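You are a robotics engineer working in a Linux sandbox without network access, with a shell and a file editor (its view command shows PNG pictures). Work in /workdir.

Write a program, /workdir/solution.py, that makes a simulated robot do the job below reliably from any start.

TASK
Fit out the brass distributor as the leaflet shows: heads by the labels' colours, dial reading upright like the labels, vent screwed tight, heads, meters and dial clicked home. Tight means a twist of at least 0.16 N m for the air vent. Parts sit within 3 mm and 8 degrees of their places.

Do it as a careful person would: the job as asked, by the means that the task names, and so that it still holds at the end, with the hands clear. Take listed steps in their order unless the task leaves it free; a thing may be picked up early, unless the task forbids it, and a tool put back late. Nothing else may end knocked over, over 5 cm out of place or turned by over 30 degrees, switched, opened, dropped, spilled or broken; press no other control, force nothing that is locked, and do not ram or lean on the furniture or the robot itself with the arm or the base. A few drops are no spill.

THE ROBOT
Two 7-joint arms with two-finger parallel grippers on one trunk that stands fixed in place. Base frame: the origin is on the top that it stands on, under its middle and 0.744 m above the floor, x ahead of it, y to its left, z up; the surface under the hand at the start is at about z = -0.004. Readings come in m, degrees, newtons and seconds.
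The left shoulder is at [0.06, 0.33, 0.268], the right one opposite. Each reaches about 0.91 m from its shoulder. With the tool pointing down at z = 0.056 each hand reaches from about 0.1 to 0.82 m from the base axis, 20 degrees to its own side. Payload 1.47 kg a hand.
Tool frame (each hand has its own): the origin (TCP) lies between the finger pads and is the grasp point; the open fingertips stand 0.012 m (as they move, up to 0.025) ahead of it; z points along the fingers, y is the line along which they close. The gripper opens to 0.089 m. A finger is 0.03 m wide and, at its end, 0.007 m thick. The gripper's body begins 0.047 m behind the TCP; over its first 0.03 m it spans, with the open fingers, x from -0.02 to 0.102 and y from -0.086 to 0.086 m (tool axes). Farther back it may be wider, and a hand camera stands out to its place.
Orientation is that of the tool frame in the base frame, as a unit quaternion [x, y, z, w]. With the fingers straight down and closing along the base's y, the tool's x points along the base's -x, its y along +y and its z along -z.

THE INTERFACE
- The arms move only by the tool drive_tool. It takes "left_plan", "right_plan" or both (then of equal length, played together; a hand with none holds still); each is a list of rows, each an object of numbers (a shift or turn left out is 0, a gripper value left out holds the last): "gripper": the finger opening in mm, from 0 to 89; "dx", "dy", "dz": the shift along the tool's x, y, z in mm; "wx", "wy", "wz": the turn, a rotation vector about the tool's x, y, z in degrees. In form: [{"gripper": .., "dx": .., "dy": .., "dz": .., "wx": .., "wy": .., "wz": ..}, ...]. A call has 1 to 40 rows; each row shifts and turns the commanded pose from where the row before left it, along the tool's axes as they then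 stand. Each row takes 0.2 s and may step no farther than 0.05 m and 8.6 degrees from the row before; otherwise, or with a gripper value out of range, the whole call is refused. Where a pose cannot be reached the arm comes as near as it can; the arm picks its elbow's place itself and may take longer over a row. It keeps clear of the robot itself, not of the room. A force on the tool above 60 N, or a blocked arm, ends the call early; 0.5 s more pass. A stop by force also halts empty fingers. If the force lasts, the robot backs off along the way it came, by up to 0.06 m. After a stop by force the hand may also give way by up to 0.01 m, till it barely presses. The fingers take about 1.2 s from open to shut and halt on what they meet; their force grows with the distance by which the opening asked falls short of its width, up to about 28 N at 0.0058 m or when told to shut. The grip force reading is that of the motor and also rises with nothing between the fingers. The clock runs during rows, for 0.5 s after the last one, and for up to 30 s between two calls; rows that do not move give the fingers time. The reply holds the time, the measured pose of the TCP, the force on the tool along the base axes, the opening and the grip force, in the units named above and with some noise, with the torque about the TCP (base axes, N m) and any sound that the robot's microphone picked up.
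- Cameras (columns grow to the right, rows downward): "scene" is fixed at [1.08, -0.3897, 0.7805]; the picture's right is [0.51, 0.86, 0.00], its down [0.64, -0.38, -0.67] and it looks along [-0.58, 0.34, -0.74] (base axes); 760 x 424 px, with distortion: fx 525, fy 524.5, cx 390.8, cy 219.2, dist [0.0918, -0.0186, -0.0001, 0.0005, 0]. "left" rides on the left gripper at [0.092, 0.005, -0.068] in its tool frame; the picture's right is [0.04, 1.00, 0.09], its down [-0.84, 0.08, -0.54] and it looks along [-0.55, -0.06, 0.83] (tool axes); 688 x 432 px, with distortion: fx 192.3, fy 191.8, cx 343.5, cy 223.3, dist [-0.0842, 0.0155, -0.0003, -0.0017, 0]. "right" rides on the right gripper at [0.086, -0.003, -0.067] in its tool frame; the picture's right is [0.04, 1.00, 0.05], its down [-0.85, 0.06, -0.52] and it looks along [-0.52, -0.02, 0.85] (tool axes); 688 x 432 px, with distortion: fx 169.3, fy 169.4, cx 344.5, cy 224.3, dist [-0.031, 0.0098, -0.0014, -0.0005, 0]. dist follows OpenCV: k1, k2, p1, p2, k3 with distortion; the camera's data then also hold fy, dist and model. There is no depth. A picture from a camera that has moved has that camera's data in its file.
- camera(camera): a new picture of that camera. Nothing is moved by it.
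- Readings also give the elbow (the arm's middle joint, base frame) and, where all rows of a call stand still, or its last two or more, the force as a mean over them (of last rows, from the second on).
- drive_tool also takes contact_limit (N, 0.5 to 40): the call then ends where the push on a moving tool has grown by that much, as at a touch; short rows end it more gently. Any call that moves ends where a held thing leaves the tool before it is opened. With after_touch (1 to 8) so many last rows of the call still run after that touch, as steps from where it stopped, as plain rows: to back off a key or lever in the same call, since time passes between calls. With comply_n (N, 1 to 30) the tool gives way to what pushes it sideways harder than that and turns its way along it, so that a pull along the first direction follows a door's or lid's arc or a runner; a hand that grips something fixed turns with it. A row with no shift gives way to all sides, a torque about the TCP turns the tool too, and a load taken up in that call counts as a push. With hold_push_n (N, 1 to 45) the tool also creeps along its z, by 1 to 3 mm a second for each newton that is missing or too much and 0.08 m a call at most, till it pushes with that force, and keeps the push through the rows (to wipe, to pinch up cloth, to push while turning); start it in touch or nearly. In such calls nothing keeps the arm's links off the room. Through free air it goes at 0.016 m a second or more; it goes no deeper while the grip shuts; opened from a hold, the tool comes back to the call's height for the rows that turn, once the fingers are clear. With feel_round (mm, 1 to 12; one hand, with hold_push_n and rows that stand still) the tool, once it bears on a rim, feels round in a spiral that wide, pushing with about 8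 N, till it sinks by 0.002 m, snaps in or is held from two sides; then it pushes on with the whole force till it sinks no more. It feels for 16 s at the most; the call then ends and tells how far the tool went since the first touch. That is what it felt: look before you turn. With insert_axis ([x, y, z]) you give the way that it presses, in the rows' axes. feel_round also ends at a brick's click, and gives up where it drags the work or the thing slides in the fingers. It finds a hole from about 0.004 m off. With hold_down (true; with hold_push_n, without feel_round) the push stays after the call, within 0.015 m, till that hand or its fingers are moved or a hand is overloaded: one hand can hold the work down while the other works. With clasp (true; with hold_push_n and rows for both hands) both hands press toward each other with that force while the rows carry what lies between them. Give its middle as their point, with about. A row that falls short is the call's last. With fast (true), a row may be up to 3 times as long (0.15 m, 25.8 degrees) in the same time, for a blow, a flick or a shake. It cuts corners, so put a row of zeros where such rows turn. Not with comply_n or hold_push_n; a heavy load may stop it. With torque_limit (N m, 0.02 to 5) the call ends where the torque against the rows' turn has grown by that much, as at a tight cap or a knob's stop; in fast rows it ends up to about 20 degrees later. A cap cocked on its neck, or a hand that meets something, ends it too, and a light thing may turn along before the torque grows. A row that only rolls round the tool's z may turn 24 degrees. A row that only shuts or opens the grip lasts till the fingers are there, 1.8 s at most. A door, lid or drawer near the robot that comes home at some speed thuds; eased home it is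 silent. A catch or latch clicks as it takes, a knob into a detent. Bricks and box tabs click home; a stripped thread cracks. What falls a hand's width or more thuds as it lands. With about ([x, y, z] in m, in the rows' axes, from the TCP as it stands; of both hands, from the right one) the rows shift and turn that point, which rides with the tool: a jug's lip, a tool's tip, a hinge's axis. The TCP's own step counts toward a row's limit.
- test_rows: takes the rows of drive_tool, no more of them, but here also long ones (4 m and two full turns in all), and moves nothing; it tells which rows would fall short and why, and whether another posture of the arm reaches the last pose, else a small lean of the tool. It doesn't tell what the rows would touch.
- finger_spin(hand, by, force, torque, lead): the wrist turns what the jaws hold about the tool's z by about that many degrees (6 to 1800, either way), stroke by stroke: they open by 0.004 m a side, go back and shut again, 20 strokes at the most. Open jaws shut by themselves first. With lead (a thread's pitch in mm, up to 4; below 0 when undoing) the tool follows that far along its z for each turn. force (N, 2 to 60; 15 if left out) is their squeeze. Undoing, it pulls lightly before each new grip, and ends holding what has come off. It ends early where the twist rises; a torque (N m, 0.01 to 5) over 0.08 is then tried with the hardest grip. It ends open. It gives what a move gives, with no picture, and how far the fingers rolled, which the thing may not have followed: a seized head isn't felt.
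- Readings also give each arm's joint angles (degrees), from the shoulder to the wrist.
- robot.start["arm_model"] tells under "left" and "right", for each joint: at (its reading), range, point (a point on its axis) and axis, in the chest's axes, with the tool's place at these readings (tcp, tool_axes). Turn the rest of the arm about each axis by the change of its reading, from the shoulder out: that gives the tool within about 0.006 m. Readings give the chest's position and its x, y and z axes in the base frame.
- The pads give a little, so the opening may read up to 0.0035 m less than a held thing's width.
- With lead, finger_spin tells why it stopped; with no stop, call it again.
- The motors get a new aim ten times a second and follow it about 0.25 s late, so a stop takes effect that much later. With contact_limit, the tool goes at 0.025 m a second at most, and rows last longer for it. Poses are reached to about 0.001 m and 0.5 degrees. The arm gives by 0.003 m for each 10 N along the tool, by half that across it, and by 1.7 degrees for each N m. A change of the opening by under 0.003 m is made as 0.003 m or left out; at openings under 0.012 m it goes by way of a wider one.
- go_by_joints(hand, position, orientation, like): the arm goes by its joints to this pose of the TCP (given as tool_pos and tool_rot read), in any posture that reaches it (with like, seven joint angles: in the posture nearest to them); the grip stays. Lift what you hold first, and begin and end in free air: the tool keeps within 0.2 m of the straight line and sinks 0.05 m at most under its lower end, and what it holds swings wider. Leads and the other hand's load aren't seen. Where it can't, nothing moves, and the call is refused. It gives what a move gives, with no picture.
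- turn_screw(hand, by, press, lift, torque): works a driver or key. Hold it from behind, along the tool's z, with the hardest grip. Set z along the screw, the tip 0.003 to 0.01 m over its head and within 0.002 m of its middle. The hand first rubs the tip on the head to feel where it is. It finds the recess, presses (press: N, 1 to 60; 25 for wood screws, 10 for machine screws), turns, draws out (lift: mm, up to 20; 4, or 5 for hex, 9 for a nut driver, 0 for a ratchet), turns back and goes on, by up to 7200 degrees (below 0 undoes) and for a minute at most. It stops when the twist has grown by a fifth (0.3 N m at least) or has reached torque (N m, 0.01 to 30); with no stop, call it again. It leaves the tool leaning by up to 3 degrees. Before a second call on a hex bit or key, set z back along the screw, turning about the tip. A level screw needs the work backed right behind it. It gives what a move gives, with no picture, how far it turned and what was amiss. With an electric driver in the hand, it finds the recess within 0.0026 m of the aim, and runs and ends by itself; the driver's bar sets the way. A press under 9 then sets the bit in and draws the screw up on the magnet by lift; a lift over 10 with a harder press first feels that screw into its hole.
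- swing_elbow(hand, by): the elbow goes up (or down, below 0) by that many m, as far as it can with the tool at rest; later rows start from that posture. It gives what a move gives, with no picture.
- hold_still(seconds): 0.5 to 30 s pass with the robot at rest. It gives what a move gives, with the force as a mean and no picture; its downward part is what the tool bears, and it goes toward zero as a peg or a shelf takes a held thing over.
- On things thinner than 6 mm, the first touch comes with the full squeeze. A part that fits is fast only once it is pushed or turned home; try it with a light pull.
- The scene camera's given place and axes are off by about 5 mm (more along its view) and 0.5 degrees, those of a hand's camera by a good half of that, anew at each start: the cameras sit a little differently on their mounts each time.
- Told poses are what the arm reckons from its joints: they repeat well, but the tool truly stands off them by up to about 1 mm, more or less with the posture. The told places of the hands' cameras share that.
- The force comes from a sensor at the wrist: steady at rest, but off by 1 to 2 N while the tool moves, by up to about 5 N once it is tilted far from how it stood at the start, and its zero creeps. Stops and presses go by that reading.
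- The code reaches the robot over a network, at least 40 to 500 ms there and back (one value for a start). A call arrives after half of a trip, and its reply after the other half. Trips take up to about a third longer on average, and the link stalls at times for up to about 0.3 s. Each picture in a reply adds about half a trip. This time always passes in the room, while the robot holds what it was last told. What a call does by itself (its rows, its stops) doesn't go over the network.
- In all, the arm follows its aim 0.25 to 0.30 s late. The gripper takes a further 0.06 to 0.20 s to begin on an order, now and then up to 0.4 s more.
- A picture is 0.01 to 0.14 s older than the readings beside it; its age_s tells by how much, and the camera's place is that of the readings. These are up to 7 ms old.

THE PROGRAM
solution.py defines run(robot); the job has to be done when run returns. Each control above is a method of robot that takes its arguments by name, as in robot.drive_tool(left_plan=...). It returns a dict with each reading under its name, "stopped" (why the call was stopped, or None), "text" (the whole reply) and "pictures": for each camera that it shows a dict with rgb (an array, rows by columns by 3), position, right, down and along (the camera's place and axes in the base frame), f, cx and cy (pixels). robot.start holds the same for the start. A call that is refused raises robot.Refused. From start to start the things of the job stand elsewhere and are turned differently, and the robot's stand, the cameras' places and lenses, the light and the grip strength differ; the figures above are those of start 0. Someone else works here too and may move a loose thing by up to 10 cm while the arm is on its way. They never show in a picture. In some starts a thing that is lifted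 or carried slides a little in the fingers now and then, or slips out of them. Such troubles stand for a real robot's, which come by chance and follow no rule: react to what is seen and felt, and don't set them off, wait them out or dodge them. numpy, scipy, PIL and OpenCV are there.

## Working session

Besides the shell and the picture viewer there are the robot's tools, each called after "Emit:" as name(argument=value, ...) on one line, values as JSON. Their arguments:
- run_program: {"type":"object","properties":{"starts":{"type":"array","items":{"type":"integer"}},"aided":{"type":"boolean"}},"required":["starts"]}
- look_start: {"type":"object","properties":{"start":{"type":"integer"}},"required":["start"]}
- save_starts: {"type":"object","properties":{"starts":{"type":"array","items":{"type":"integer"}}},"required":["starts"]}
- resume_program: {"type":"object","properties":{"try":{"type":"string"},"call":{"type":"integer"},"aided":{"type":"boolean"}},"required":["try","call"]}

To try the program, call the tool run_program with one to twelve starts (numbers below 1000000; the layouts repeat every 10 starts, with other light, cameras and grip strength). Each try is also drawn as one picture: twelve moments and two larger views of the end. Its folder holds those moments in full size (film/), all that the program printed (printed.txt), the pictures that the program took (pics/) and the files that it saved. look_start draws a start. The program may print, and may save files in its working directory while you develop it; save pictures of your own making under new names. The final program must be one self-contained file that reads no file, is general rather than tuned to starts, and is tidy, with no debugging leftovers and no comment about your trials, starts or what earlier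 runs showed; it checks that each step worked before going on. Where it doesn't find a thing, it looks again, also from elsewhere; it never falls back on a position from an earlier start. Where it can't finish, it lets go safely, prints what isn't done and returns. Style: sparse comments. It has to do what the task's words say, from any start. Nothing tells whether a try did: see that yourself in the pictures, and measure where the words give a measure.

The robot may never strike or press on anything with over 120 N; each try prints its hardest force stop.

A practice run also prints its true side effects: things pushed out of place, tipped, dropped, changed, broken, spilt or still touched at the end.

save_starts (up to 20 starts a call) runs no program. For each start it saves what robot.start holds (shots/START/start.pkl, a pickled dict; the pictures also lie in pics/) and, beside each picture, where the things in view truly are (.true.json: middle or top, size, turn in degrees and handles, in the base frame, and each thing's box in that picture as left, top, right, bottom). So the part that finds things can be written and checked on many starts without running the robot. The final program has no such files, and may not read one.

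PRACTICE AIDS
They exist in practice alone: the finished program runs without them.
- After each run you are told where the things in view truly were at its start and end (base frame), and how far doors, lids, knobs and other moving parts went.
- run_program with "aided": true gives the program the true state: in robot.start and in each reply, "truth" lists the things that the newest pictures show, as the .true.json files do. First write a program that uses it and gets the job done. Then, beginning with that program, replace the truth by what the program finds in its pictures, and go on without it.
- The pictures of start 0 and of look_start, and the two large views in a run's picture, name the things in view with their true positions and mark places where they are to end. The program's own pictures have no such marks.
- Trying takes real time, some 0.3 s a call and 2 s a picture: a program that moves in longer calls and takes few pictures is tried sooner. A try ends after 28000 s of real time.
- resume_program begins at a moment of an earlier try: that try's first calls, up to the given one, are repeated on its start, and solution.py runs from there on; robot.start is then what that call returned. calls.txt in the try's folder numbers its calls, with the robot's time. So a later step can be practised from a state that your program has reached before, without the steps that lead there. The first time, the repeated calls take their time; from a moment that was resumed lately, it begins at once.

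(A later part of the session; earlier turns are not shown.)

```bash
cd /workdir && cat src/h_arm.py src/i_plan.py
```

```text
# ---------------------------------------------------------------- the arms

class Trouble(Exception):
    """A step did not work out; the caller looks again and tries anew."""


def facing(yaw, pitch=0.0):
    """The tool pointing down, its camera side toward yaw and raised by pitch."""
    return turn(UP, yaw) @ np.diag([1.0, -1, -1]) @ turn(EY, pitch)


class Chain:
    """Kinematics of one arm, for many postures at once."""
    EASY = np.radians([0, 20, 0, 90, 0, 70, 0])
    STRAIN = np.array([0, 0, 1, 0, 0.25, 0, 0])

    def __init__(self, model, chest, chest_axes):
        self.at = np.radians(model["at"])
        low, high = np.radians(model["range"]).T
        self.low = np.maximum(low + 0.06, np.radians([-130, -80, -100, 15, -150, -70, -166]))
        self.high = np.minimum(high - 0.06, np.radians([130, 105, 100, 178, 150, 145, 166]))
        self.points = np.vstack([model["point"], model["tcp"]]) @ chest_axes + chest
        self.axes = unit(model["axis"]) @ chest_axes
        self.tool = rotation(rotvec((np.array(model["tool_axes"]) @ chest_axes).T))
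        self.skews = np.array([np.cross(np.eye(3), axis) for axis in self.axes])
        self.shoulder = self.points[0]

    def forward(self, q):
        R, p = np.tile(np.eye(3), (len(q), 1, 1)), np.tile(self.shoulder, (len(q), 1))
        joints, axes = [], []
        for j, K in enumerate(self.skews):
            joints.append(p)
            axes.append(R @ self.axes[j])
            angle = (q[:, j] - self.at[j])[:, None, None]
            R = R @ (np.eye(3) + np.sin(angle) * K + (1 - np.cos(angle)) * (K @ K))
            p = p + R @ (self.points[j + 1] - self.points[j])
        return p, R @ self.tool, np.stack(joints, 1), np.stack(axes, 1)

    def follow(self, q, ps, Rs, steps=8, ease=0.0):
        """Postures near q for these poses, and which of them reach theirs within the limits."""
        for step in range(steps + 1):
            p, R, joints, axes = self.forward(q)
            error = np.hstack([ps - p, 0.15 * np.cross(R, Rs, axis=-2).sum(-1)])
            if step == steps:
                reached = (norm(error) < 5e-4) & (np.sum(R * Rs, (1, 2)) > 2)
                return q, reached & (q[:, 6] > self.low[6]) & (q[:, 6] < self.high[6])
            Jt = np.concatenate([np.cross(axes, p[:, None] - joints), 0.3 * axes], 2)
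            J = np.swapaxes(Jt, 1, 2)
            drift = ((self.EASY - q) * self.STRAIN * (ease if step < steps - 5 else 0))[..., None]
            dq = (drift + Jt @ np.linalg.solve(J @ Jt + 1e-4 * np.eye(6), error[..., None] - J @ drift))[..., 0]
            q = q + dq * np.minimum(1, 0.5 / (np.abs(dq).max(1, keepdims=True) + 1e-9))
            q[:, :6] = np.clip(q[:, :6], self.low[:6], self.high[:6])
            q[:, 6] = (q[:, 6] + np.pi) % (2 * np.pi) - np.pi

    def solve(self, ps, Rs):
        """Postures with the elbow up."""
        q = np.tile(self.EASY, (len(ps), 1))
        out = ps - 0.25 * Rs[..., 2] - self.shoulder
        q[:, 0] = np.arctan2(out[:, 1], out[:, 0]) * self.axes[0, 2]
        _, R, _, axes = self.forward(q)
        rest = np.swapaxes(R, 1, 2) @ Rs
        roll = np.arctan2(rest[:, 1, 0] - rest[:, 0, 1], rest[:, 0, 0] + rest[:, 1, 1])
        q[:, 6] = roll * np.sum(axes[:, 6] * R[..., 2], 1)
        return self.follow(q, ps, Rs, 18, ease=0.5)

    def awkwardness(self, q):
        near_limit = np.maximum(0.3 - np.minimum(q - self.low, self.high - q), 0) / 0.3
        straight_wrist = np.maximum(0.35 - q[:, 5], 0).clip(0, 0.35) / 0.35
        return np.square(q) @ self.STRAIN + np.square(near_limit).sum(1) + 0.6 * straight_wrist

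    def balls(self, q):
        """Middles and radii of balls that hold the arm's links."""
        _, _, joints, axes = self.forward(q)
        shoulder, upper, elbow, wrist, flange = (joints[:, j] for j in (0, 2, 3, 5, 6))
        forearm = axes[:, 4] * np.sum(axes[:, 4] * (elbow - wrist), 1)[:, None]
        back = axes[:, 6] * np.sum(axes[:, 6] * (wrist - flange), 1)[:, None]
        middles = [(shoulder + upper) / 2, upper, elbow, *[wrist + forearm * t for t in (0.85, 0.68, 0.5, 0.34, 0.17, 0)],
                   flange + back, flange + 0.55 * back]
        return np.stack(middles, 1), np.array([70, 75, 95, 70, 60, 65, 80, 85, 85, 58, 55]) * MM


class Arm:
    def __init__(self, robot, name, room, readings):
        self.robot, self.name, self.room, self.readings = robot, name, room, readings
        self.chain = Chain(robot.start["arm_model"][name], np.array(readings["chest position"]), np.array(readings["chest axes"]))
        self.side = np.sign(self.chain.shoulder[1])
        self.mount = np.zeros(6)
        self.held, self.wood, self.heard = None, 240 * WOOD, ""
        self.column = Body(tube((0, 0), -270, 60, 72, 0), self.chain.shoulder, np.eye(3))
        room.posts.append(self.column)

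    def reading(self, what):
        return np.array(self.readings[f"{self.name}_{what}"], float)

    p = property(lambda self: self.reading("tool_pos"))
    R = property(lambda self: Rotation.from_quat(self.reading("tool_rot")).as_matrix())
    q = property(lambda self: np.radians(self.reading("joint angles")))
    gap = property(lambda self: float(np.clip(self.reading("finger_gap") / MM, 0, 89)))
    force = property(lambda self: self.reading("ft_force"))

    def call(self, control, **arguments):
        try:
            reply = getattr(self.robot, control)(**arguments)
        except self.robot.Refused as refusal:
            raise Trouble(f"{control} was refused: {refusal}") from None
        self.readings.update(reply)
        self.heard += str(reply.get("heard") or "")
        return reply

    def drive(self, rows, **options):
        return self.call("drive_tool", **{f"{self.name}_plan": rows}, **options)

    def rest(self, rows=2, **options):
        return self.drive([{"dx": 0.0}] * rows, **options)

    def grip(self, gap):
        return self.drive([{"gripper": float(np.clip(gap, 0, 89))}, {"dx": 0.0}])

    def shift(self, by, R=None, step=0.02, rest=0, **options):
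        """Shifts the tool along a straight line, turning it to R on the way."""
        frame = self.R
        spin = np.zeros(3) if R is None else rotvec(frame.T @ R)
        count = min(int(max(norm(by) / step, np.degrees(norm(spin)) / 6)) + 1, 40 - rest)
        rows = []
        for _ in range(count):
            values = (*(frame.T @ by / count / MM), *np.degrees(spin / count))
            rows.append(dict(zip(("dx", "dy", "dz", "wx", "wy", "wz"), map(float, values))))
            frame = frame @ rotation(spin / count)
        return self.drive(rows + [{"dx": 0.0}] * rest, **options)

    def align(self, p, R):
        for _ in range(2):
            if norm(p - self.p) < 1.5 * MM and norm(rotvec(self.R.T @ R)) < 0.01:
                break
            if self.shift(p - self.p, R, step=0.012, rest=1)["stopped"]:
                raise Trouble("the hand met something")

    def look(self):
        view = View(self.name, self.robot.camera(camera=self.name)["pictures"][self.name], self.mount)
        for points, _ in gripper_pieces(round(self.gap))[:-2]:
            view.cover(points @ self.R.T + self.p, 3 if self.mount.any() else 9)
        view.wood = self.wood = self.room.wood_colour(view, self.wood)
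        return view

    def link_room(self, q, far=0.02):
        middles, radii = self.chain.balls(q)
        return np.minimum((self.room.distance(middles, self.column, far=far + radii.max()) - radii).min(1), far)

    def postures(self, ps, Rs):
        """A posture for each pose and its cost, which is infinite where the arm can't stand so."""
        q, reached = self.chain.solve(ps, Rs)
        spare = self.link_room(q, 0.04)
        return q, np.where(reached & (spare > 0), self.chain.awkwardness(q) + 25 * (0.04 - spare), np.inf)

    def effort(self, q, start=None):
        return norm((q - (self.q if start is None else start)) * (2, 2, 1, 1, 1, 1, 0.6))

    def route_room(self, route):
        """The least room along a route of postures, against what it should have at each place."""
        q = np.vstack([np.linspace(a, b, int(self.effort(a, b) / 0.06) + 3) for a, b in zip(route, route[1:])])
        ps, Rs, _, _ = self.chain.forward(q)
        spare = np.minimum(self.link_room(q), self.room.gripper_room(ps, Rs, self.gap))
        if self.held:
            spare = np.minimum(spare, self.room.part_room(self.held, ps + Rs @ self.held.p, Rs @ self.held.axis))
        ends = [spare[k] - 0.002 + 0.02 * self.effort(q, q[k]) for k in (0, -1)]
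        return (spare - np.minimum(np.minimum(*ends), 0.016)).min()

    def routes(self, goal):
        ends = np.array([self.q, goal])
        ps, Rs, _, _ = self.chain.forward(ends)
        yield list(ends)
        for lift in (0.03, 0.07, 0.12, 0.2, 0.3):
            tops = np.column_stack([ps[:, :2], np.maximum(ps[:, 2], ps[:, 2].min() + lift)])
            a, b = self.chain.follow(ends, tops, Rs)[0]
            a[6], b[6] = ends[:, 6]
            yield from ([ends[0], *between, goal] for between in ([a], [b], [a, b]))
            middle = np.where(np.isin(range(7), (0, 6)), ends.mean(0), np.radians([0, 10, 0, 105, 0, 90, 0]))
            if lift > 0.1:
                yield [ends[0], a, middle, b, goal]

    def travel(self, goal):
        """Goes to a posture by a route that keeps clear of everything known."""
        route = next((route for route in self.routes(goal) if self.route_room(route) >= 0), None)
        if route is None:
            raise Trouble("the arm finds no free way")
        for a, b in zip(route, route[1:]):
            self.hop(a, b)
        self.rest(1)

    def hop(self, a, b, splits=2):
        ps, Rs, _, _ = self.chain.forward(np.linspace(a, b, 7))
        bends = ps[:, 2].min() < ps[[0, -1], 2].min() - 0.02 or norm(ps[3] - (ps[0] + ps[-1]) / 2) > 0.1
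        if not (bends and splits):
            try:
                reply = self.call("go_by_joints", hand=self.name, position=ps[-1].tolist(), like=np.degrees(b).tolist(),
                                  orientation=Rotation.from_matrix(Rs[-1]).as_quat().tolist())
            except Trouble:
                if not splits:
                    raise
            else:
                if reply["stopped"] or norm(self.p - ps[-1]) > 0.015:
                    raise Trouble("the arm did not get through")
                return
        self.hop(a, (a + b) / 2, splits - 1)
        self.hop((a + b) / 2, b, splits - 1)

    def reach(self, q, p, R):
        self.travel(self.chain.follow(q[None], p[None], R[None])[0][0])

    def park(self):
        p, R = self.chain.shoulder + (0.27, 0.25 * self.side, 0.02), facing(70 * self.side)
        if norm(self.p - p) > 0.02:
            self.travel(self.chain.solve(p[None], R[None])[0][0])

    def viewpoints(self, target, distance, earlier=(), without=(), variety=0):
        """Postures from which the camera sees the target points anew, the best first."""
        middle = target.mean(0)
        aims = [(facing(yaw, pitch), unit((-0.3, aside, 1)) * distance * farther) for yaw in range(0, 360, 30)
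                for pitch in (-20, 0, 20, 35) for aside in (-0.45, 0, 0.45) for farther in (1, 1.3)]
        Rs = np.array([R for R, _ in aims])
        rays = np.array([R @ ray for R, ray in aims])
        ps = middle - rays - Rs @ (0.089, 0, -0.068)
        q, cost = self.postures(ps, Rs)
        cost += 0.3 * self.effort(q) + 3 * norm(rays) / distance
        cost[(self.room.gripper_room(ps, Rs, self.gap) < 0.015) | (ps[:, 2] < self.room.table + 0.115)] = np.inf
        probes = target[:, None] - unit(rays)[:, None, None] * np.linspace(0.012, 0.12, 10)[:, None]
        cost += 4 * (self.room.distance(probes, *without, far=0) < 0).any(2).mean(1)
        for view in earlier:
            apart = norm(unit(rays) - unit(middle - view.eye)) / 0.65
            turned = norm(Rs[..., 1] - view.axes[:, 0]) / 1.5
            cost += 2.5 * np.maximum(1 - apart, 0) + variety * np.maximum(1 - turned, 0)
        return [q[i] for i in np.argsort(cost) if np.isfinite(cost[i])]

    def look_from(self, postures):
        for q in postures[:6]:
            try:
                self.travel(q)
                return self.look()
            except Trouble:
                continue
        raise Trouble("the camera can't be brought there")
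# ---------------------------------------------------------------- choosing holds and places

Hold = collections.namedtuple("Hold", "cost p R q opening width")
Place = collections.namedtuple("Place", "cost p R q")
Move = collections.namedtuple("Move", "cost hold place")
HOVER = 0.04


def pad_inset(points, width):
    return np.minimum(15 - np.abs(points[..., 0]), finger_reach(width) - points[..., 2])


def pad_places(part, stretch, lean, bare, centred):
    """Where the part's foot may lie in the tool frame with this stretch between the pads, and on how much they bear."""
    heights = np.linspace(0, part.shape.length, 60)
    heights, radii = heights * part.size, part.shape.radius_at(heights) * part.size
    held, radius = np.linspace(*stretch, 24) * part.size, part.shape.radius_at(np.mean(stretch)) * part.size
    tip, axis = finger_reach(2 * radius), turn(EY, -lean) @ -UP
    feet = grid((0,) if centred else np.arange(-20, 21, 2), (0,), tip - np.arange(-8, 26)) - axis * held.mean()
    bearing = ramp(pad_inset(feet[:, None] + axis * held[:, None], 2 * radius), 0, 4).mean(1) * np.ptp(held)
    wider = radii > radius + 0.3
    bulge = np.sqrt(radii[wider, None] ** 2 - radius ** 2) * np.cross(EY, axis)
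    in_the_way = np.vstack([axis * heights[wider, None] + share * bulge for share in np.linspace(-1, 1, 7)])
    fits = (bearing > 4.5) & (pad_inset(feet[:, None] + in_the_way, 2 * radius) < -2).all(1)
    fits &= (tip * UP - feet) @ axis - 15 * abs(axis[0]) > bare
    fits &= feet[:, 2] + (heights * axis[2] - radii * abs(axis[0])).min() > -36
    return feet[fits], bearing[fits]


def crosswise(part, leans, bare=4.0, centred=False):
    """Families of holds that close across the part: width, and for each orientation the foot's places and their costs."""
    axis = part.axis
    if abs(axis[2]) > 0.94:
        closings = [unit(np.cross(axis, turn(UP, yaw) @ EX)) for yaw in range(0, 360, 15 if centred else 30)]
    else:
        closings = [turn(axis, roll + flip) @ unit(np.cross(UP, axis)) for flip in (0, 180) for roll in (0, -12, 12, -24, 24)]
    for rank, stretch in enumerate(part.kind.grips):
        places = [(lean, *pad_places(part, stretch, lean, bare, centred)) for lean in leans]
        yield (2 * part.shape.radius_at(np.mean(stretch)) * part.size,
               [(np.column_stack([np.cross(axis, y), y, -axis]) @ turn(EY, lean), feet, 16 / bearing.clip(0, 22) + 0.2 * rank)
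                for lean, feet, bearing in places for y in closings])


def lengthwise(part):
    """The family of holds that take a lying part by its two ends."""
    width = part.shape.length * part.size
    middles = grid(np.arange(-12, 13, 2), (0,), finger_reach(width) - np.arange(2, 15))
    middles = middles[pad_inset(middles, width) >= 3]
    if abs(part.axis[2]) < 0.35:
        across = unit(np.cross(UP, part.axis))
        level = np.column_stack([across, part.axis, np.cross(across, part.axis)])
        Rs = [level @ turn(UP, flip) @ turn(EY, pitch) for flip in (0, 180) for pitch in range(-30, 46, 15)]
        yield width, [(R, middles - part.axis @ R * width / 2, 1.5 + 8 / pad_inset(middles, width)) for R in Rs]


def holds(arm, part, families):
    """For each family and orientation the best hold that the arm reaches and the room allows, the best first."""
    room, found = arm.room, []
    for width, options in families:
        options = [(R, feet, costs) for R, feet, costs in options if len(feet) and angle_between(R[:, 2], -UP) < 66]
        if not options:
            continue
        Rs = np.array([R for R, _, _ in options])
        rough = np.array([part.p - R @ feet.mean(0) * MM for R, feet, _ in options])
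        q, strain = arm.postures(rough + UP * HOVER, Rs)
        strain = np.maximum(strain, arm.postures(rough, Rs)[1]) + 0.1 * arm.effort(q) + 2.5 * np.abs(Rs[:, 2, 1])
        corners = grid((-15.5, 15.5), (-width / 2 - 7, width / 2 + 7), (finger_reach(width),)) * MM
        poses = []
        for k in np.flatnonzero(np.isfinite(strain)):
            R, feet, costs = options[k]
            ps = part.p - feet @ R.T * MM
            lowest = ps[:, None] + corners @ R.T
            costs = costs + strain[k] + 12 * norm(ps - part.middle)
            costs[(lowest[..., 2] - room.ground(lowest)).min(1) < 1.6 * MM] = np.inf
            poses += [(costs[i], ps[i], k) for i in peaks(-costs, ps, 3.5 * MM, 16)]
        if not poses:
            continue
        costs, ps, ks = (np.array(column) for column in zip(*poses))
        best, free = {}, room.gripper_room(ps, Rs[ks], width, part, far=0.002) > 0.3 * MM
        for opening, penalty in ((width + 5, 1.0), (width + 8, 0.4), (width + 14, 0)):
            costs, ps, ks = costs[free], ps[free], ks[free]
            free = room.gripper_room(ps, Rs[ks], opening, part, far=0.002) > 0.8 * MM
            beside = room.gripper_room(ps + 0.003 * UP, Rs[ks], opening, part, far=0.0045)
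            for i in np.flatnonzero(free & (beside > 0)):
                cost, k = costs[i] + penalty + 400 * (0.0045 - beside[i]), ks[i]
                if k not in best or cost < best[k].cost:
                    best[k] = Hold(cost, ps[i], Rs[k], q[k], opening, width)
        found += best.values()
    lifts = UP * np.arange(0.008, HOVER + 0.02, 0.008)[:, None]
    return (hold for hold in sorted(found, key=lambda hold: hold.cost)
            if room.gripper_room(hold.p + lifts, hold.R, hold.opening, part, far=0.002).min() > 0)


def pose_costs(arm, ps, Rs, opening, part):
    """The posture above each tool pose, and how awkward and cramped the pose is."""
    q, strain = arm.postures(ps + UP * HOVER, Rs)
    costs = np.maximum(strain, arm.postures(ps, Rs)[1])
    costs[arm.room.gripper_room(ps, Rs, opening, part, far=0.002) < 0] = np.inf
    return q, costs + 150 * (0.01 - arm.room.gripper_room(ps + 0.008 * UP, Rs, opening, part, far=0.01))


def release_gap(part, hold):
    return min(max(2 * part.shape.radius * part.size, hold.width) + 9, 89)


def best_place(arm, part, hold, ps, Rs, extra=0):
    q, costs = pose_costs(arm, ps, Rs, release_gap(part, hold), part)
    costs += extra + 0.25 * norm(Rs[..., 1] - hold.R[:, 1])
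    k = costs.argmin()
    return Place(costs[k], ps[k], Rs[k], q[k])


def free_spots(room, part, count=8):
    """Clear places on the board, and a cost for each."""
    spots = room.board.world(grid(np.arange(-335, 336, 10), np.arange(-90, 91, 10)))
    clear = np.minimum(norm(spots[:, None] - room.board.world([(*at, 0) for at, *_ in HOLDERS])).min(1) - 0.008, 0.06)
    for body, height in itertools.product(room.solids(room.board, part), (0.005, 0.02)):
        clear = np.minimum(clear, body.distance(spots + UP * height))
    costs = 60 * (0.06 - clear) + 4 * norm(spots - part.p) + 20 * (clear < part.shape.radius * MM + 0.016)
    if part.upright:
        costs += 6 * norm(spots - room.distributor.p) + 5 * (norm(spots - part.p) < 0.04)
    chosen = peaks(-costs, spots, 0.04, count)
    return spots[chosen], costs[chosen]


def resting_place(arm, part, hold, tilt, spots, costs):
    """At which of these spots to set the part down at this tilt, once it is held so."""
    axis, middle = part.axis @ hold.R, (part.middle - hold.p) @ hold.R
    cosine, sine = np.cos(np.radians(tilt)), np.sin(np.radians(tilt))
    up = axis * cosine + unit(axis * axis[2] - UP) * sine
    height = (part.shape.r * sine - (part.shape.z - part.shape.middle[2]) * cosine).max() * part.size * MM
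    points, margins = gripper_cloud(round(hold.width))
    if ((points - middle) @ up + height < margins + MM).any():
        return Place(np.inf, None, None, None)
    yaws = range(0, 360, 20)
    Rs = np.tile([facing(yaw) @ swing(up, -UP) for yaw in yaws], (len(spots), 1, 1))
    middles, costs = np.repeat(spots, len(yaws), 0) + UP * height, np.repeat(costs, len(yaws))
    if tilt:
        costs[arm.room.part_room(part, middles - Rs @ axis * norm(part.middle - part.p) + UP * MM, Rs @ axis) < 0] = np.inf
        later = [np.array([facing(heading(R @ axis) + flip, pitch) for R in Rs]) for flip, pitch in ((0, -33), (180, 53))]
        costs += np.minimum(*(pose_costs(arm, middles + 0.005 * UP - 0.025 * R[..., 2], R, 2 * part.shape.radius + 12, part)[1]
                              for R in later)).clip(0, 6)
    return best_place(arm, part, hold, middles - Rs @ middle, Rs, costs)


def seating_place(arm, part, hold, seat):
    """Where the tool ends when it has brought the part home, once it is held so."""
    distributor = arm.room.distributor
    spins = (0,) if part.kind is DIAL else range(0, 360, 15)
    Rs = np.array([distributor.R @ turn(UP, spin) @ part.R.T @ hold.R for spin in spins])
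    return best_place(arm, part, hold, distributor.world(seat - UP * part.kind.depth) - Rs @ ((part.p - hold.p) @ hold.R), Rs)


def best_move(candidates, place_for):
    """The hold and the place that are best together; its cost is infinite where there is none."""
    best = Move(np.inf, None, None)
    for hold in candidates:
        if hold.cost + 0.5 > best.cost:
            break
        place = place_for(hold)
        if hold.cost + place.cost < best.cost:
            best = Move(hold.cost + place.cost, hold, place)
    return best


def move_to_seat(arm, part, seat):
    bare = part.kind.depth * part.size + 3 if part.shape.radius < 14 else 12
    return best_move(holds(arm, part, crosswise(part, (0,), bare, True)), lambda hold: seating_place(arm, part, hold, seat))


def move_to_rest(arm, part, tilt):
    leans = {sign * (tilt + pitch) for sign in (-1, 1) for pitch in range(-60, 61, 10) if 0 <= tilt + pitch <= 180}
    families = [*crosswise(part, sorted(leans)), *(lengthwise(part) if tilt else ())]
    spots, costs = free_spots(arm.room, part)
    return best_move(holds(arm, part, families), lambda hold: resting_place(arm, part, hold, tilt, spots, costs))
```

Emit:
run_program(starts=[0,1,4,5,6,7,8,9,22,23], aided=true)

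```text
start 0: the program ran to its end; ended at 1081 s after 697 calls; force stops 0; side effects: none; picture: runs/010_start0/film.png
truly, at the start (base frame, m): brass distributor middle [0.496, -0.067, 0.036], turned -81.0 degrees; valve insert middle [0.643, -0.298, 0.022], turned -136.0 degrees; valve insert middle [0.666, -0.381, 0.022], turned 61.0 degrees; valve insert middle [0.559, -0.318, 0.022], turned 129.0 degrees; red valve head middle [0.6, 0.101, 0.022], turned -46.0 degrees; flow meter middle [0.517, -0.269, 0.014], turned -24.0 degrees; green valve head middle [0.487, 0.174, 0.022], turned -158.0 degrees; flow meter middle [0.449, -0.355, 0.014], turned -173.0 degrees; blue valve head middle [0.601, 0.219, 0.019], turned 9.0 degrees; flow meter middle [0.463, -0.404, 0.014], turned 44.0 degrees; air vent middle [0.393, 0.103, 0.019], turned 30.0 degrees; temperature dial middle [0.381, 0.248, 0.02], turned -167.0 degrees; distributor parts board middle [0.51, -0.076, 0.011], turned 98.0 degrees; distributor leaflet middle [0.214, -0.027, 0.129], turned 106.0 degrees
truly, at the end (base frame, m): brass distributor middle [0.496, -0.067, 0.036], turned -81.0 degrees; red valve head middle [0.451, 0.021, 0.071], turned 55.0 degrees; flow meter middle [0.53, 0.033, 0.078], turned -47.0 degrees; green valve head middle [0.46, -0.039, 0.071], turned 31.0 degrees; flow meter middle [0.539, -0.028, 0.078], turned 85.0 degrees; blue valve head middle [0.469, -0.099, 0.071], turned 23.0 degrees; flow meter middle [0.548, -0.088, 0.078], turned -78.0 degrees; air vent middle [0.558, -0.153, 0.073], turned -108.0 degrees; temperature dial middle [0.479, -0.165, 0.066], turned -81.0 degrees

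start 1: the program did not end by itself; ended at 152 s after 74 calls; force stops 0; side effects: none; picture: runs/010_start1/film.png
truly, at the start (base frame, m): brass distributor middle [0.505, 0.083, 0.04], turned 88.0 degrees; valve insert middle [0.502, -0.228, 0.025], turned 15.0 degrees; valve insert middle [0.567, -0.204, 0.025], turned 126.0 degrees; valve insert middle [0.635, -0.183, 0.016], turned 3.0 degrees; red valve head middle [0.606, 0.303, 0.025], turned -134.0 degrees; flow meter middle [0.462, -0.095, 0.017], turned -27.0 degrees; green valve head middle [0.69, 0.394, 0.022], turned 22.0 degrees; flow meter middle [0.404, -0.133, 0.017], turned -179.0 degrees; blue valve head middle [0.494, 0.576, 0.016], turned 126.0 degrees; flow meter middle [0.452, -0.266, 0.017], turned 131.0 degrees; air vent middle [0.424, 0.279, 0.022], turned 33.0 degrees; temperature dial middle [0.46, 0.43, 0.023], turned 74.0 degrees; distributor parts board middle [0.503, 0.079, 0.013], turned 88.0 degrees; distributor leaflet middle [0.196, 0.017, 0.13], turned 89.0 degrees
truly, at the end (base frame, m): brass distributor middle [0.505, 0.083, 0.04], turned 88.0 degrees; valve insert middle [0.502, -0.228, 0.025], turned 15.0 degrees; valve insert middle [0.567, -0.204, 0.025], turned 126.0 degrees; valve insert middle [0.635, -0.183, 0.016], turned 3.0 degrees; red valve head middle [0.606, 0.303, 0.025], turned -134.0 degrees; flow meter middle [0.462, -0.095, 0.017], turned -27.0 degrees; green valve head middle [0.69, 0.394, 0.022], turned 22.0 degrees; flow meter middle [0.404, -0.133, 0.017], turned -179.0 degrees; blue valve head middle [0.494, 0.576, 0.016], turned 126.0 degrees; flow meter middle [0.452, -0.266, 0.017], turned 131.0 degrees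; air vent middle [0.418, 0.3, 0.022], turned -10.0 degrees; temperature dial middle [0.46, 0.43, 0.023], turned 74.0 degrees; distributor parts board middle [0.503, 0.079, 0.013], turned 88.0 degrees; distributor leaflet middle [0.199, 0.018, 0.13], turned 88.0 degrees

start 4: the program ran to its end; ended at 1262 s after 784 calls; force stops 0; side effects: none; picture: runs/010_start4/film.png
truly, at the start (base frame, m): brass distributor middle [0.497, 0.021, 0.041], turned 118.0 degrees; valve insert middle [0.337, -0.351, 0.026], turned 145.0 degrees; valve insert middle [0.369, -0.196, 0.026], turned -2.0 degrees; valve insert middle [0.373, -0.327, 0.026], turned -133.0 degrees; red valve head middle [0.659, 0.064, 0.026], turned -122.0 degrees; flow meter middle [0.288, -0.15, 0.018], turned -13.0 degrees; green valve head middle [0.709, 0.142, 0.026], turned -93.0 degrees; flow meter middle [0.268, -0.219, 0.018], turned -133.0 degrees; blue valve head middle [0.818, 0.114, 0.017], turned 81.0 degrees; flow meter middle [0.209, -0.224, 0.018], turned 13.0 degrees; air vent middle [0.567, 0.203, 0.034], turned 52.0 degrees; temperature dial middle [0.664, 0.295, 0.024], turned 138.0 degrees; distributor leaflet middle [0.254, 0.255, 0.131], turned 57.0 degrees; distributor parts board middle [0.479, -0.006, 0.014], turned 52.0 degrees
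truly, at the end (base frame, m): brass distributor middle [0.498, 0.02, 0.041], turned 118.0 degrees; red valve head middle [0.574, -0.052, 0.078], turned -134.0 degrees; flow meter middle [0.469, -0.034, 0.086], turned -113.0 degrees; green valve head middle [0.543, 0.006, 0.078], turned -81.0 degrees; flow meter middle [0.499, -0.091, 0.086], turned 164.0 degrees; blue valve head middle [0.513, 0.063, 0.078], turned -138.0 degrees; flow meter middle [0.438, 0.023, 0.086], turned -30.0 degrees; air vent middle [0.405, 0.084, 0.08], turned -162.0 degrees; temperature dial middle [0.48, 0.124, 0.072], turned 119.0 degrees; distributor leaflet middle [0.254, 0.255, 0.131], turned 57.0 degrees
[482 824] valve insert: the valve insert is no longer where it was
[488 830] valve insert: the valve insert is no longer where it was

start 5: the program did not end by itself; ended at 73 s after 50 calls; force stops 0; side effects: none; picture: runs/010_start5/film.png
truly, at the start (base frame, m): brass distributor middle [0.517, -0.116, 0.031], turned 176.0 degrees; valve insert middle [0.661, -0.314, 0.017], turned -156.0 degrees; valve insert middle [0.589, -0.413, 0.017], turned 61.0 degrees; valve insert middle [0.665, -0.482, 0.008], turned 59.0 degrees; red valve head middle [0.505, 0.081, 0.017], turned -74.0 degrees; flow meter middle [0.493, -0.266, 0.008], turned 92.0 degrees; green valve head middle [0.527, 0.212, 0.017], turned 22.0 degrees; flow meter middle [0.456, -0.312, 0.008], turned 49.0 degrees; blue valve head middle [0.633, 0.24, 0.013], turned -13.0 degrees; flow meter middle [0.547, -0.454, 0.008], turned -64.0 degrees; air vent middle [0.408, 0.103, 0.014], turned 54.0 degrees; temperature dial middle [0.378, 0.221, 0.015], turned -38.0 degrees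; distributor leaflet middle [0.222, -0.162, 0.123], turned 103.0 degrees; distributor parts board middle [0.516, -0.096, 0.005], turned 100.0 degrees
truly, at the end (base frame, m): brass distributor middle [0.517, -0.116, 0.031], turned 176.0 degrees; valve insert middle [0.661, -0.314, 0.017], turned -156.0 degrees; valve insert middle [0.589, -0.413, 0.017], turned 61.0 degrees; valve insert middle [0.665, -0.482, 0.008], turned 59.0 degrees; red valve head middle [0.505, 0.081, 0.017], turned -74.0 degrees; flow meter middle [0.493, -0.266, 0.008], turned 92.0 degrees; green valve head middle [0.527, 0.212, 0.017], turned 22.0 degrees; flow meter middle [0.456, -0.312, 0.008], turned 49.0 degrees; blue valve head middle [0.633, 0.24, 0.013], turned -13.0 degrees; flow meter middle [0.547, -0.454, 0.008], turned -64.0 degrees; air vent middle [0.408, 0.103, 0.014], turned 54.0 degrees; temperature dial middle [0.378, 0.221, 0.015], turned -38.0 degrees; distributor parts board middle [0.516, -0.096, 0.005], turned 100.0 degrees; distributor leaflet middle [0.222, -0.162, 0.123], turned 103.0 degrees

start 6: the program ran to its end; ended at 693 s after 398 calls; force stops 0; side effects: none; picture: runs/010_start6/film.png
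truly, at the start (base frame, m): brass distributor middle [0.487, 0.04, 0.032], turned -167.0 degrees; valve insert middle [0.597, -0.312, 0.002], turned -28.0 degrees; valve insert middle [0.591, -0.226, 0.019], turned -100.0 degrees; valve insert middle [0.633, -0.206, 0.019], turned 90.0 degrees; red valve head middle [0.523, 0.2, 0.019], turned 66.0 degrees; flow meter middle [0.466, -0.101, 0.032], turned 89.0 degrees; green valve head middle [0.543, 0.295, 0.019], turned -35.0 degrees; flow meter middle [0.455, -0.134, 0.011], turned -28.0 degrees; blue valve head middle [0.586, 0.418, 0.024], turned 89.0 degrees; flow meter middle [0.429, -0.204, 0.011], turned -75.0 degrees; air vent middle [0.425, 0.201, 0.016], turned -54.0 degrees; temperature dial middle [0.47, 0.288, 0.017], turned -128.0 degrees; distributor parts board middle [0.522, 0.087, 0.007], turned 89.0 degrees; distributor leaflet middle [0.184, -0.015, 0.125], turned 91.0 degrees
truly, at the end (base frame, m): brass distributor middle [0.486, 0.04, 0.032], turned -167.0 degrees; valve insert middle [0.597, -0.312, 0.002], turned -28.0 degrees; valve insert middle [0.591, -0.226, 0.019], turned -100.0 degrees; valve insert middle [0.633, -0.206, 0.019], turned 90.0 degrees; red valve head middle [0.523, 0.2, 0.019], turned 66.0 degrees; flow meter middle [0.588, 0.014, 0.076], turned 87.0 degrees; green valve head middle [0.543, 0.295, 0.019], turned -35.0 degrees; flow meter middle [0.515, -0.191, 0.011], turned -102.0 degrees; blue valve head middle [0.586, 0.418, 0.024], turned 89.0 degrees; flow meter middle [0.528, 0.0, 0.075], turned 102.0 degrees; air vent middle [0.404, -0.029, 0.068], turned 54.0 degrees; temperature dial middle [0.47, 0.288, 0.017], turned -128.0 degrees
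[396 690] not done flow meter

start 7: the program ran to its end; ended at 1110 s after 661 calls; force stops 0; side effects: none; picture: runs/010_start7/film.png
truly, at the start (base frame, m): brass distributor middle [0.473, 0.046, 0.033], turned -179.0 degrees; valve insert middle [0.67, -0.287, 0.02], turned -36.0 degrees; valve insert middle [0.624, -0.235, 0.02], turned -135.0 degrees; valve insert middle [0.632, -0.149, 0.02], turned 176.0 degrees; red valve head middle [0.526, 0.188, 0.02], turned -105.0 degrees; flow meter middle [0.431, -0.123, 0.011], turned 10.0 degrees; green valve head middle [0.498, 0.331, 0.02], turned 7.0 degrees; flow meter middle [0.454, -0.212, 0.011], turned 11.0 degrees; blue valve head middle [0.513, 0.43, 0.02], turned -59.0 degrees; flow meter middle [0.478, -0.278, 0.011], turned 42.0 degrees; air vent middle [0.393, 0.266, 0.017], turned 33.0 degrees; temperature dial middle [0.369, 0.334, 0.018], turned 175.0 degrees; distributor parts board middle [0.498, 0.071, 0.007], turned 99.0 degrees; distributor leaflet middle [0.17, -0.027, 0.125], turned 105.0 degrees
truly, at the end (base frame, m): brass distributor middle [0.474, 0.047, 0.033], turned -180.0 degrees; red valve head middle [0.572, 0.081, 0.071], turned 152.0 degrees; flow meter middle [0.572, -0.004, 0.079], turned 11.0 degrees; green valve head middle [0.508, 0.081, 0.07], turned 40.0 degrees; flow meter middle [0.508, -0.004, 0.078], turned -49.0 degrees; blue valve head middle [0.443, 0.081, 0.069], turned 57.0 degrees; flow meter middle [0.443, -0.004, 0.077], turned 107.0 degrees; air vent middle [0.373, -0.004, 0.07], turned -146.0 degrees; temperature dial middle [0.373, 0.081, 0.063], turned 180.0 degrees

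start 8: the program ran to its end; ended at 1136 s after 718 calls; force stops 0; side effects: none; picture: runs/010_start8/film.png
truly, at the start (base frame, m): brass distributor middle [0.456, 0.094, 0.034], turned 175.0 degrees; valve insert middle [0.572, -0.157, 0.019], turned 167.0 degrees; valve insert middle [0.687, -0.199, 0.002], turned -72.0 degrees; valve insert middle [0.577, -0.044, 0.019], turned -170.0 degrees; red valve head middle [0.557, 0.284, 0.011], turned 20.0 degrees; flow meter middle [0.429, -0.067, 0.011], turned -3.0 degrees; green valve head middle [0.438, 0.372, 0.025], turned 104.0 degrees; flow meter middle [0.422, -0.113, 0.011], turned 23.0 degrees; blue valve head middle [0.486, 0.427, 0.019], turned 111.0 degrees; flow meter middle [0.501, -0.221, 0.011], turned -7.0 degrees; air vent middle [0.331, 0.298, 0.016], turned -26.0 degrees; temperature dial middle [0.291, 0.374, 0.014], turned 84.0 degrees; distributor parts board middle [0.447, 0.102, 0.008], turned 104.0 degrees; distributor leaflet middle [0.196, 0.013, 0.126], turned 103.0 degrees
truly, at the end (base frame, m): brass distributor middle [0.457, 0.093, 0.034], turned 175.0 degrees; red valve head middle [0.553, 0.117, 0.068], turned -10.0 degrees; flow meter middle [0.485, 0.042, 0.076], turned 5.0 degrees; green valve head middle [0.492, 0.122, 0.068], turned 99.0 degrees; flow meter middle [0.424, 0.047, 0.076], turned 5.0 degrees; blue valve head middle [0.431, 0.127, 0.068], turned 131.0 degrees; flow meter middle [0.546, 0.037, 0.076], turned -54.0 degrees; air vent middle [0.358, 0.053, 0.07], turned -117.0 degrees; temperature dial middle [0.365, 0.133, 0.063], turned 179.0 degrees
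[98 166] air vent: the arm did not get through
[308 570] flow meter: the fingers did not get hold of the flow meter

start 9: the program ran to its end; ended at 1051 s after 656 calls; force stops 0; side effects: none; picture: runs/010_start9/film.png
truly, at the start (base frame, m): brass distributor middle [0.468, -0.122, 0.039], turned 154.0 degrees; valve insert middle [0.617, -0.332, 0.024], turned 177.0 degrees; valve insert middle [0.615, -0.381, 0.024], turned 141.0 degrees; valve insert middle [0.509, -0.285, 0.024], turned 63.0 degrees; red valve head middle [0.54, 0.079, 0.024], turned -58.0 degrees; flow meter middle [0.42, -0.323, 0.016], turned 69.0 degrees; green valve head middle [0.498, 0.153, 0.024], turned 171.0 degrees; flow meter middle [0.416, -0.364, 0.016], turned -68.0 degrees; blue valve head middle [0.624, 0.287, 0.016], turned -71.0 degrees; flow meter middle [0.438, -0.467, 0.016], turned 171.0 degrees; air vent middle [0.392, 0.115, 0.021], turned -123.0 degrees; temperature dial middle [0.411, 0.246, 0.022], turned -19.0 degrees; distributor leaflet middle [0.17, 0.001, 0.13], turned 91.0 degrees; distributor parts board middle [0.495, -0.105, 0.012], turned 91.0 degrees
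truly, at the end (base frame, m): brass distributor middle [0.468, -0.122, 0.039], turned 154.0 degrees; red valve head middle [0.569, -0.135, 0.075], turned -90.0 degrees; flow meter middle [0.476, -0.181, 0.082], turned -29.0 degrees; green valve head middle [0.513, -0.107, 0.075], turned -7.0 degrees; flow meter middle [0.533, -0.21, 0.082], turned 47.0 degrees; blue valve head middle [0.456, -0.079, 0.075], turned 82.0 degrees; flow meter middle [0.419, -0.153, 0.082], turned -108.0 degrees; air vent middle [0.358, -0.123, 0.077], turned -171.0 degrees; temperature dial middle [0.395, -0.049, 0.069], turned 154.0 degrees

start 22: the program ran to its end; ended at 994 s after 652 calls; force stops 0; side effects: none; picture: runs/010_start22/film.png
truly, at the start (base frame, m): brass distributor middle [0.471, 0.071, 0.037], turned -178.0 degrees; valve insert middle [0.481, -0.184, 0.024], turned -62.0 degrees; valve insert middle [0.472, -0.119, 0.024], turned -94.0 degrees; valve insert middle [0.459, -0.243, 0.024], turned -4.0 degrees; red valve head middle [0.63, 0.187, 0.02], turned 43.0 degrees; flow meter middle [0.377, -0.125, 0.016], turned 132.0 degrees; green valve head middle [0.54, 0.338, 0.024], turned 89.0 degrees; flow meter middle [0.421, -0.155, 0.037], turned 87.0 degrees; blue valve head middle [0.667, 0.388, 0.015], turned 2.0 degrees; flow meter middle [0.411, -0.239, 0.016], turned 109.0 degrees; air vent middle [0.44, 0.269, 0.021], turned 123.0 degrees; temperature dial middle [0.444, 0.39, 0.024], turned 87.0 degrees; distributor parts board middle [0.486, 0.093, 0.012], turned 87.0 degrees; distributor leaflet middle [0.194, 0.049, 0.13], turned 84.0 degrees
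truly, at the end (base frame, m): brass distributor middle [0.471, 0.071, 0.037], turned -178.0 degrees; red valve head middle [0.563, 0.107, 0.073], turned 74.0 degrees; flow meter middle [0.505, 0.024, 0.079], turned -9.0 degrees; green valve head middle [0.502, 0.105, 0.072], turned -5.0 degrees; flow meter middle [0.566, 0.026, 0.08], turned 88.0 degrees; blue valve head middle [0.44, 0.102, 0.071], turned -14.0 degrees; flow meter middle [0.443, 0.022, 0.079], turned -25.0 degrees; air vent middle [0.377, 0.019, 0.073], turned -82.0 degrees; temperature dial middle [0.374, 0.1, 0.065], turned -179.0 degrees

start 23: the program ran to its end; ended at 1136 s after 693 calls; force stops 0; side effects: none; picture: runs/010_start23/film.png
truly, at the start (base frame, m): brass distributor middle [0.503, -0.034, 0.033], turned -171.0 degrees; valve insert middle [0.62, -0.251, 0.0], turned -94.0 degrees; valve insert middle [0.422, -0.331, 0.018], turned 70.0 degrees; valve insert middle [0.425, -0.404, 0.009], turned -180.0 degrees; red valve head middle [0.646, 0.177, 0.018], turned 154.0 degrees; flow meter middle [0.44, -0.176, 0.009], turned -33.0 degrees; green valve head middle [0.579, 0.228, 0.018], turned 39.0 degrees; flow meter middle [0.385, -0.187, 0.01], turned -120.0 degrees; blue valve head middle [0.751, 0.244, 0.009], turned -65.0 degrees; flow meter middle [0.38, -0.268, 0.009], turned -133.0 degrees; air vent middle [0.488, 0.173, 0.015], turned 23.0 degrees; temperature dial middle [0.513, 0.351, 0.016], turned 82.0 degrees; distributor leaflet middle [0.195, 0.045, 0.123], turned 84.0 degrees; distributor parts board middle [0.501, 0.001, 0.006], turned 81.0 degrees
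truly, at the end (base frame, m): brass distributor middle [0.503, -0.034, 0.033], turned -171.0 degrees; red valve head middle [0.595, 0.013, 0.069], turned -154.0 degrees; flow meter middle [0.482, -0.089, 0.077], turned 3.0 degrees; green valve head middle [0.532, 0.003, 0.069], turned 42.0 degrees; flow meter middle [0.608, -0.069, 0.076], turned 65.0 degrees; blue valve head middle [0.469, -0.007, 0.069], turned -115.0 degrees; flow meter middle [0.545, -0.079, 0.076], turned 66.0 degrees; air vent middle [0.414, -0.1, 0.071], turned 105.0 degrees; temperature dial middle [0.401, -0.017, 0.063], turned -171.0 degrees
[612 1023] blue valve head: the arm did not get through
```

```bash
cd /workdir && for s in 1 5; do echo == $s; tail -15 runs/010_start$s/printed.txt | cut -c1-220; ls runs/010_start$s; tail -5 runs/010_start$s/log.txt | cut -c1-250; tail -2 runs/010_start$s/calls.txt | cut -c1-200; done
```

```text
== 1
calls.txt
film
film.png
log.txt
meta.pkl
pics
printed.txt
snap.pkl
solution.py
  71  146.1    dt l {contact_limit: 3.0, d: [0.2, 0.1, 34.8]} [418.  300.5  38.8] F [0.1, 0.0, -0.7] gap 30.7 
  72  148.5    dt l {contact_limit: 3.0, d: [-0.1, -0.4, 14.5]} [418.  300.5  34. ] F [-0.3, -0.1, 0.5] gap 30.7 {'stopped': 'stopped in row 8 (left hand): TOUCH'}
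  73  150.1    dt l {d: [0.0, 0, 0], g: 41} [418.  300.5  34. ] F [0.1, 0.0, 0.1] gap 41.2 
  74  152.1    dt l {d: [0.2, -0.0, -60.0]} [417.2 300.6  94.2] F [0.1, 0.1, -0.2] gap 41.2 
  74  152.1 LETGO air vent 
73 150.1 s drive_tool
74 152.1 s drive_tool
== 5
calls.txt
film
film.png
log.txt
meta.pkl
pics
printed.txt
snap.pkl
solution.py
  47   66.5    dt l {d: [0.0, 0, 0]} [ 448.6 -160.2  109.2] F [0.3, -0.2, 0.3] gap 0.0 
  48   69.1    dt l {contact_limit: 3.0, d: [-0.1, 0.3, 38.0]} [ 448.8 -160.5   71.1] F [-0.2, -0.5, 0.5] gap 0.0 
  49   71.0    dt l {contact_limit: 3.0, d: [0.0, -0.1, 10.9]} [ 448.9 -160.3   66.8] F [0.0, -0.1, 0.8] gap 0.0 {'stopped': 'stopped in row 7 (left hand): TOUCH'}
  50   72.8    dt l {d: [-0.1, -0.1, -60.0]} [ 448.5 -159.9  127.1] F [-0.4, -0.8, 0.5] gap 0.0 
  50   72.8 HEIGHT 0.63
49 71.0 s drive_tool
50 72.8 s drive_tool
```

```bash
cd /workdir && grep -E "INSPECT|APPROACH|PRINT|CONFIRM|LETGO" runs/010_start6/log.txt | sed -E 's/ +/ /g' | cut -c1-170 | tail -42; cat exp/trace.py
```

```text
 86 154.0 APPROACH cost 0.91 w 30.4 lean 0 moved [ 0.07 -0.04 0.01] 0.73 ERR [0.3 0.5 1.1] tilt 0/0
 106 291.5 LETGO air vent 
 108 293.1 CONFIRM True air vent True 0.64 [ 0.1 -0.13 -7.54] ERR [ 0.5 -0.6 1.3] tilt 1/1
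 114 299.2 INSPECT flow meter 0.76 [ 466.31 -101.55 33.64] ERR [ 0.3 -0.6 1.6] tilt 0/0
 117 301.9 APPROACH cost 1.05 w 14.19 lean 0 moved [ 0.04 -0.02 -0.01] 0.77 ERR [ 0.4 -0.6 1.6] tilt 0/0
 131 324.9 LETGO flow meter snap
 133 326.7 CONFIRM True flow meter True 0.7 [ 0.18 0.07 -10.83] ERR [ 1.6 -0.4 2. ] tilt 1/1
 142 337.8 INSPECT flow meter 0.56 [ 428.95 -205.39 11.39] ERR [-0. -1.4 0.4] tilt 95/96
 146 343.7 APPROACH cost 3.61 w 20.98 lean -29 moved [ 0.49 -0.39 0.04] 0.49 ERR [ 0.4 -1.8 0.4] tilt 95/96
 162 367.3 LETGO flow meter 
 169 373.5 INSPECT flow meter 0.54 [ 517.17 -201.09 31.65] ERR [ 1.2 -0.1 1.7] tilt 0/0
 172 376.6 APPROACH cost 1.08 w 14.19 lean 0 moved [ 0.07 -0.23 0.01] 0.54 ERR [ 1.2 -0.3 1.7] tilt 0/0
 188 401.0 LETGO flow meter snap
 190 402.9 CONFIRM True flow meter True 0.56 [ 0.07 -0.11 -12.73] ERR [ 1.4 -1.8 1.9] tilt 1/1
 196 408.9 INSPECT flow meter 0.62 [ 455.84 -135.26 11.67] ERR [ 0.8 -1.3 0.7] tilt 95/96
 199 412.8 APPROACH cost 4.04 w 57.76 lean 90 moved [-0.25 -0.03 0.01] 0.6 ERR [ 0.6 -1.3 0.7] tilt 95/96
 212 431.9 LETGO flow meter 
 219 442.3 INSPECT flow meter 0.68 [ 517.57 -191.55 11.15] ERR [ 0.6 -1.6 0.2] tilt 96/96
 222 446.1 APPROACH cost 1.08 w 14.19 lean 95 moved [-0.23 -0.16 0.02] 0.65 ERR [ 0.3 -1.7 0.2] tilt 96/96
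 235 465.5 LETGO flow meter 
 242 474.5 INSPECT flow meter 0.65 [ 516.62 -192.3 11.15] ERR [ 0.6 -1.3 0.1] tilt 96/96
 245 478.7 APPROACH cost 1.1 w 14.19 lean 95 moved [-0.24 0.01 0.02] 0.65 ERR [ 0.4 -1.3 0.2] tilt 96/96
 258 497.9 LETGO flow meter 
 265 506.6 INSPECT flow meter 0.66 [ 516.19 -191.96 11.24] ERR [ 0.2 -2. 0.2] tilt 96/96
 268 510.9 APPROACH cost 1.1 w 14.19 lean 95 moved [-0.23 -0.02 0.01] 0.65 ERR [-0. -2. 0.3] tilt 96/96
 281 529.9 LETGO flow meter 
 288 538.6 INSPECT flow meter 0.65 [ 515.47 -192.37 10.84] ERR [ 0.5 -1.4 -0.2] tilt 96/96
 291 542.8 APPROACH cost 1.1 w 14.19 lean 95 moved [-0.16 0.1 0.03] 0.63 ERR [ 0.3 -1.3 -0.1] tilt 96/96
 304 561.9 LETGO flow meter 
 311 570.5 INSPECT flow meter 0.66 [ 516.34 -192.23 11.08] ERR [ 0.3 -1.2 0.1] tilt 97/96
 314 574.6 APPROACH cost 1.1 w 14.19 lean 95 moved [-0.23 0.03 0.02] 0.64 ERR [ 0.1 -1.2 0.1] tilt 97/96
 327 593.5 LETGO flow meter 
 334 602.1 INSPECT flow meter 0.65 [ 516.92 -191.5 11.05] ERR [ 0.9 -1.5 0.1] tilt 96/96
 337 606.3 APPROACH cost 1.1 w 14.19 lean 95 moved [-0.21 0.03 0.01] 0.64 ERR [ 0.7 -1.5 0.1] tilt 96/96
 350 625.1 LETGO flow meter 
 357 633.9 INSPECT flow meter 0.63 [ 516.52 -191.73 11.23] ERR [ 0.5 -1.7 0.2] tilt 96/96
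 360 638.2 APPROACH cost 1.1 w 14.19 lean 95 moved [-0.26 0.01 0.02] 0.65 ERR [ 0.3 -1.7 0.2] tilt 96/96
 373 657.4 LETGO flow meter 
 380 666.4 INSPECT flow meter 0.64 [ 516.19 -191.61 10.83] ERR [ 0.2 -1.6 -0.2] tilt 97/96
 383 670.8 APPROACH cost 1.1 w 14.19 lean 95 moved [-0.27 0.03 0.03] 0.66 ERR [-0.1 -1.6 -0.1] tilt 97/96
 396 689.7 LETGO flow meter 
 396 689.7 PRINT not done flow meter
import pickle, time, builtins
_LOG = open('log.txt', 'w')
_STATE = dict(t=0.0, n=0, truth={}, pics=0, t0=time.time())
def log(*a):
    with np.printoptions(suppress=True, precision=2, linewidth=200):
        builtins.print('%4d %6.1f' % (_STATE['n'], _STATE['t']), *[round(float(x), 2) if isinstance(x, (float, np.floating)) else x for x in a], file=_LOG, flush=True)
def print(*a):
    log('PRINT', *a); builtins.print('[%d %.0f]' % (_STATE['n'], _STATE['t']), *a)
class Traced:
    def __init__(s, robot):
        s._r = robot; s.start = robot.start; s.Refused = robot.Refused; s._read = {}; s._meta = []
        s._note(robot.start)
    def _note(s, r):
        s._read.update({a: b for a, b in r.items() if a.startswith(('left_', 'right_'))})
        _STATE['t'] = r.get('time_s', _STATE['t'])
        if r.get('truth'): _STATE['truth'] = r['truth']
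        for k, p in (r.get('pictures') or {}).items():
            s._meta.append(dict({a: b for a, b in p.items() if a != 'rgb'}, name=k, n=_STATE['n'], read=dict(s._read), truth=r.get('truth')))
            pickle.dump(s._meta, open('meta.pkl', 'wb'))
    def __getattr__(s, name):
        def f(**k):
            h = k.get('hand') or k.get('camera') or ('left' if 'left_plan' in k else 'right')
            _STATE['n'] += 1
            try: r = getattr(s._r, name)(**k)
            except s.Refused as e:
                log('  ', name, 'REFUSED', e, {a: np.round(b, 3) for a, b in k.items() if a in ('like', 'position')}); raise
            s._note(r)
            if name == 'camera':
                log('   cam', h); return r
            ex = {a: b for a, b in r.items() if not a.startswith(('left_', 'right_', 'chest', 'text', 'truth', 'pictures', 'time_s', 'left joints', 'right joints', 'stopped in', 'stops so')) and b is not None}
            if 'stopped' in ex: ex['stopped'] = ex['stopped'].split('; the comm')[0].replace('the force on the tool changed by as much as was asked', 'TOUCH')
            o = {a: b for a, b in k.items() if a not in ('left_plan', 'right_plan', 'position', 'orientation', 'like', 'hand')}
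            rows = k.get(h + '_plan')
            if rows:
                o['d'] = [round(sum(x.get(a, 0) for x in rows), 1) for a in ('dx', 'dy', 'dz')]
                if 'gripper' in rows[0]: o['g'] = round(rows[0]['gripper'])
            if 'like' in k: o['q'] = np.round(r[h + '_joint angles']).astype(int).tolist(); o['dq'] = int(np.abs(np.array(k['like']) - r[h + '_joint angles']).max())
            log('  ', {'drive_tool': 'dt', 'go_by_joints': 'go'}.get(name, name), h[0], str(o).replace("'", ''), np.array(r[h + '_tool_pos']) * 1000, 'F', r[h + '_ft_force'], 'gap', r[h + '_finger_gap'] * 1000, ex or '')
            return r
        return f
```

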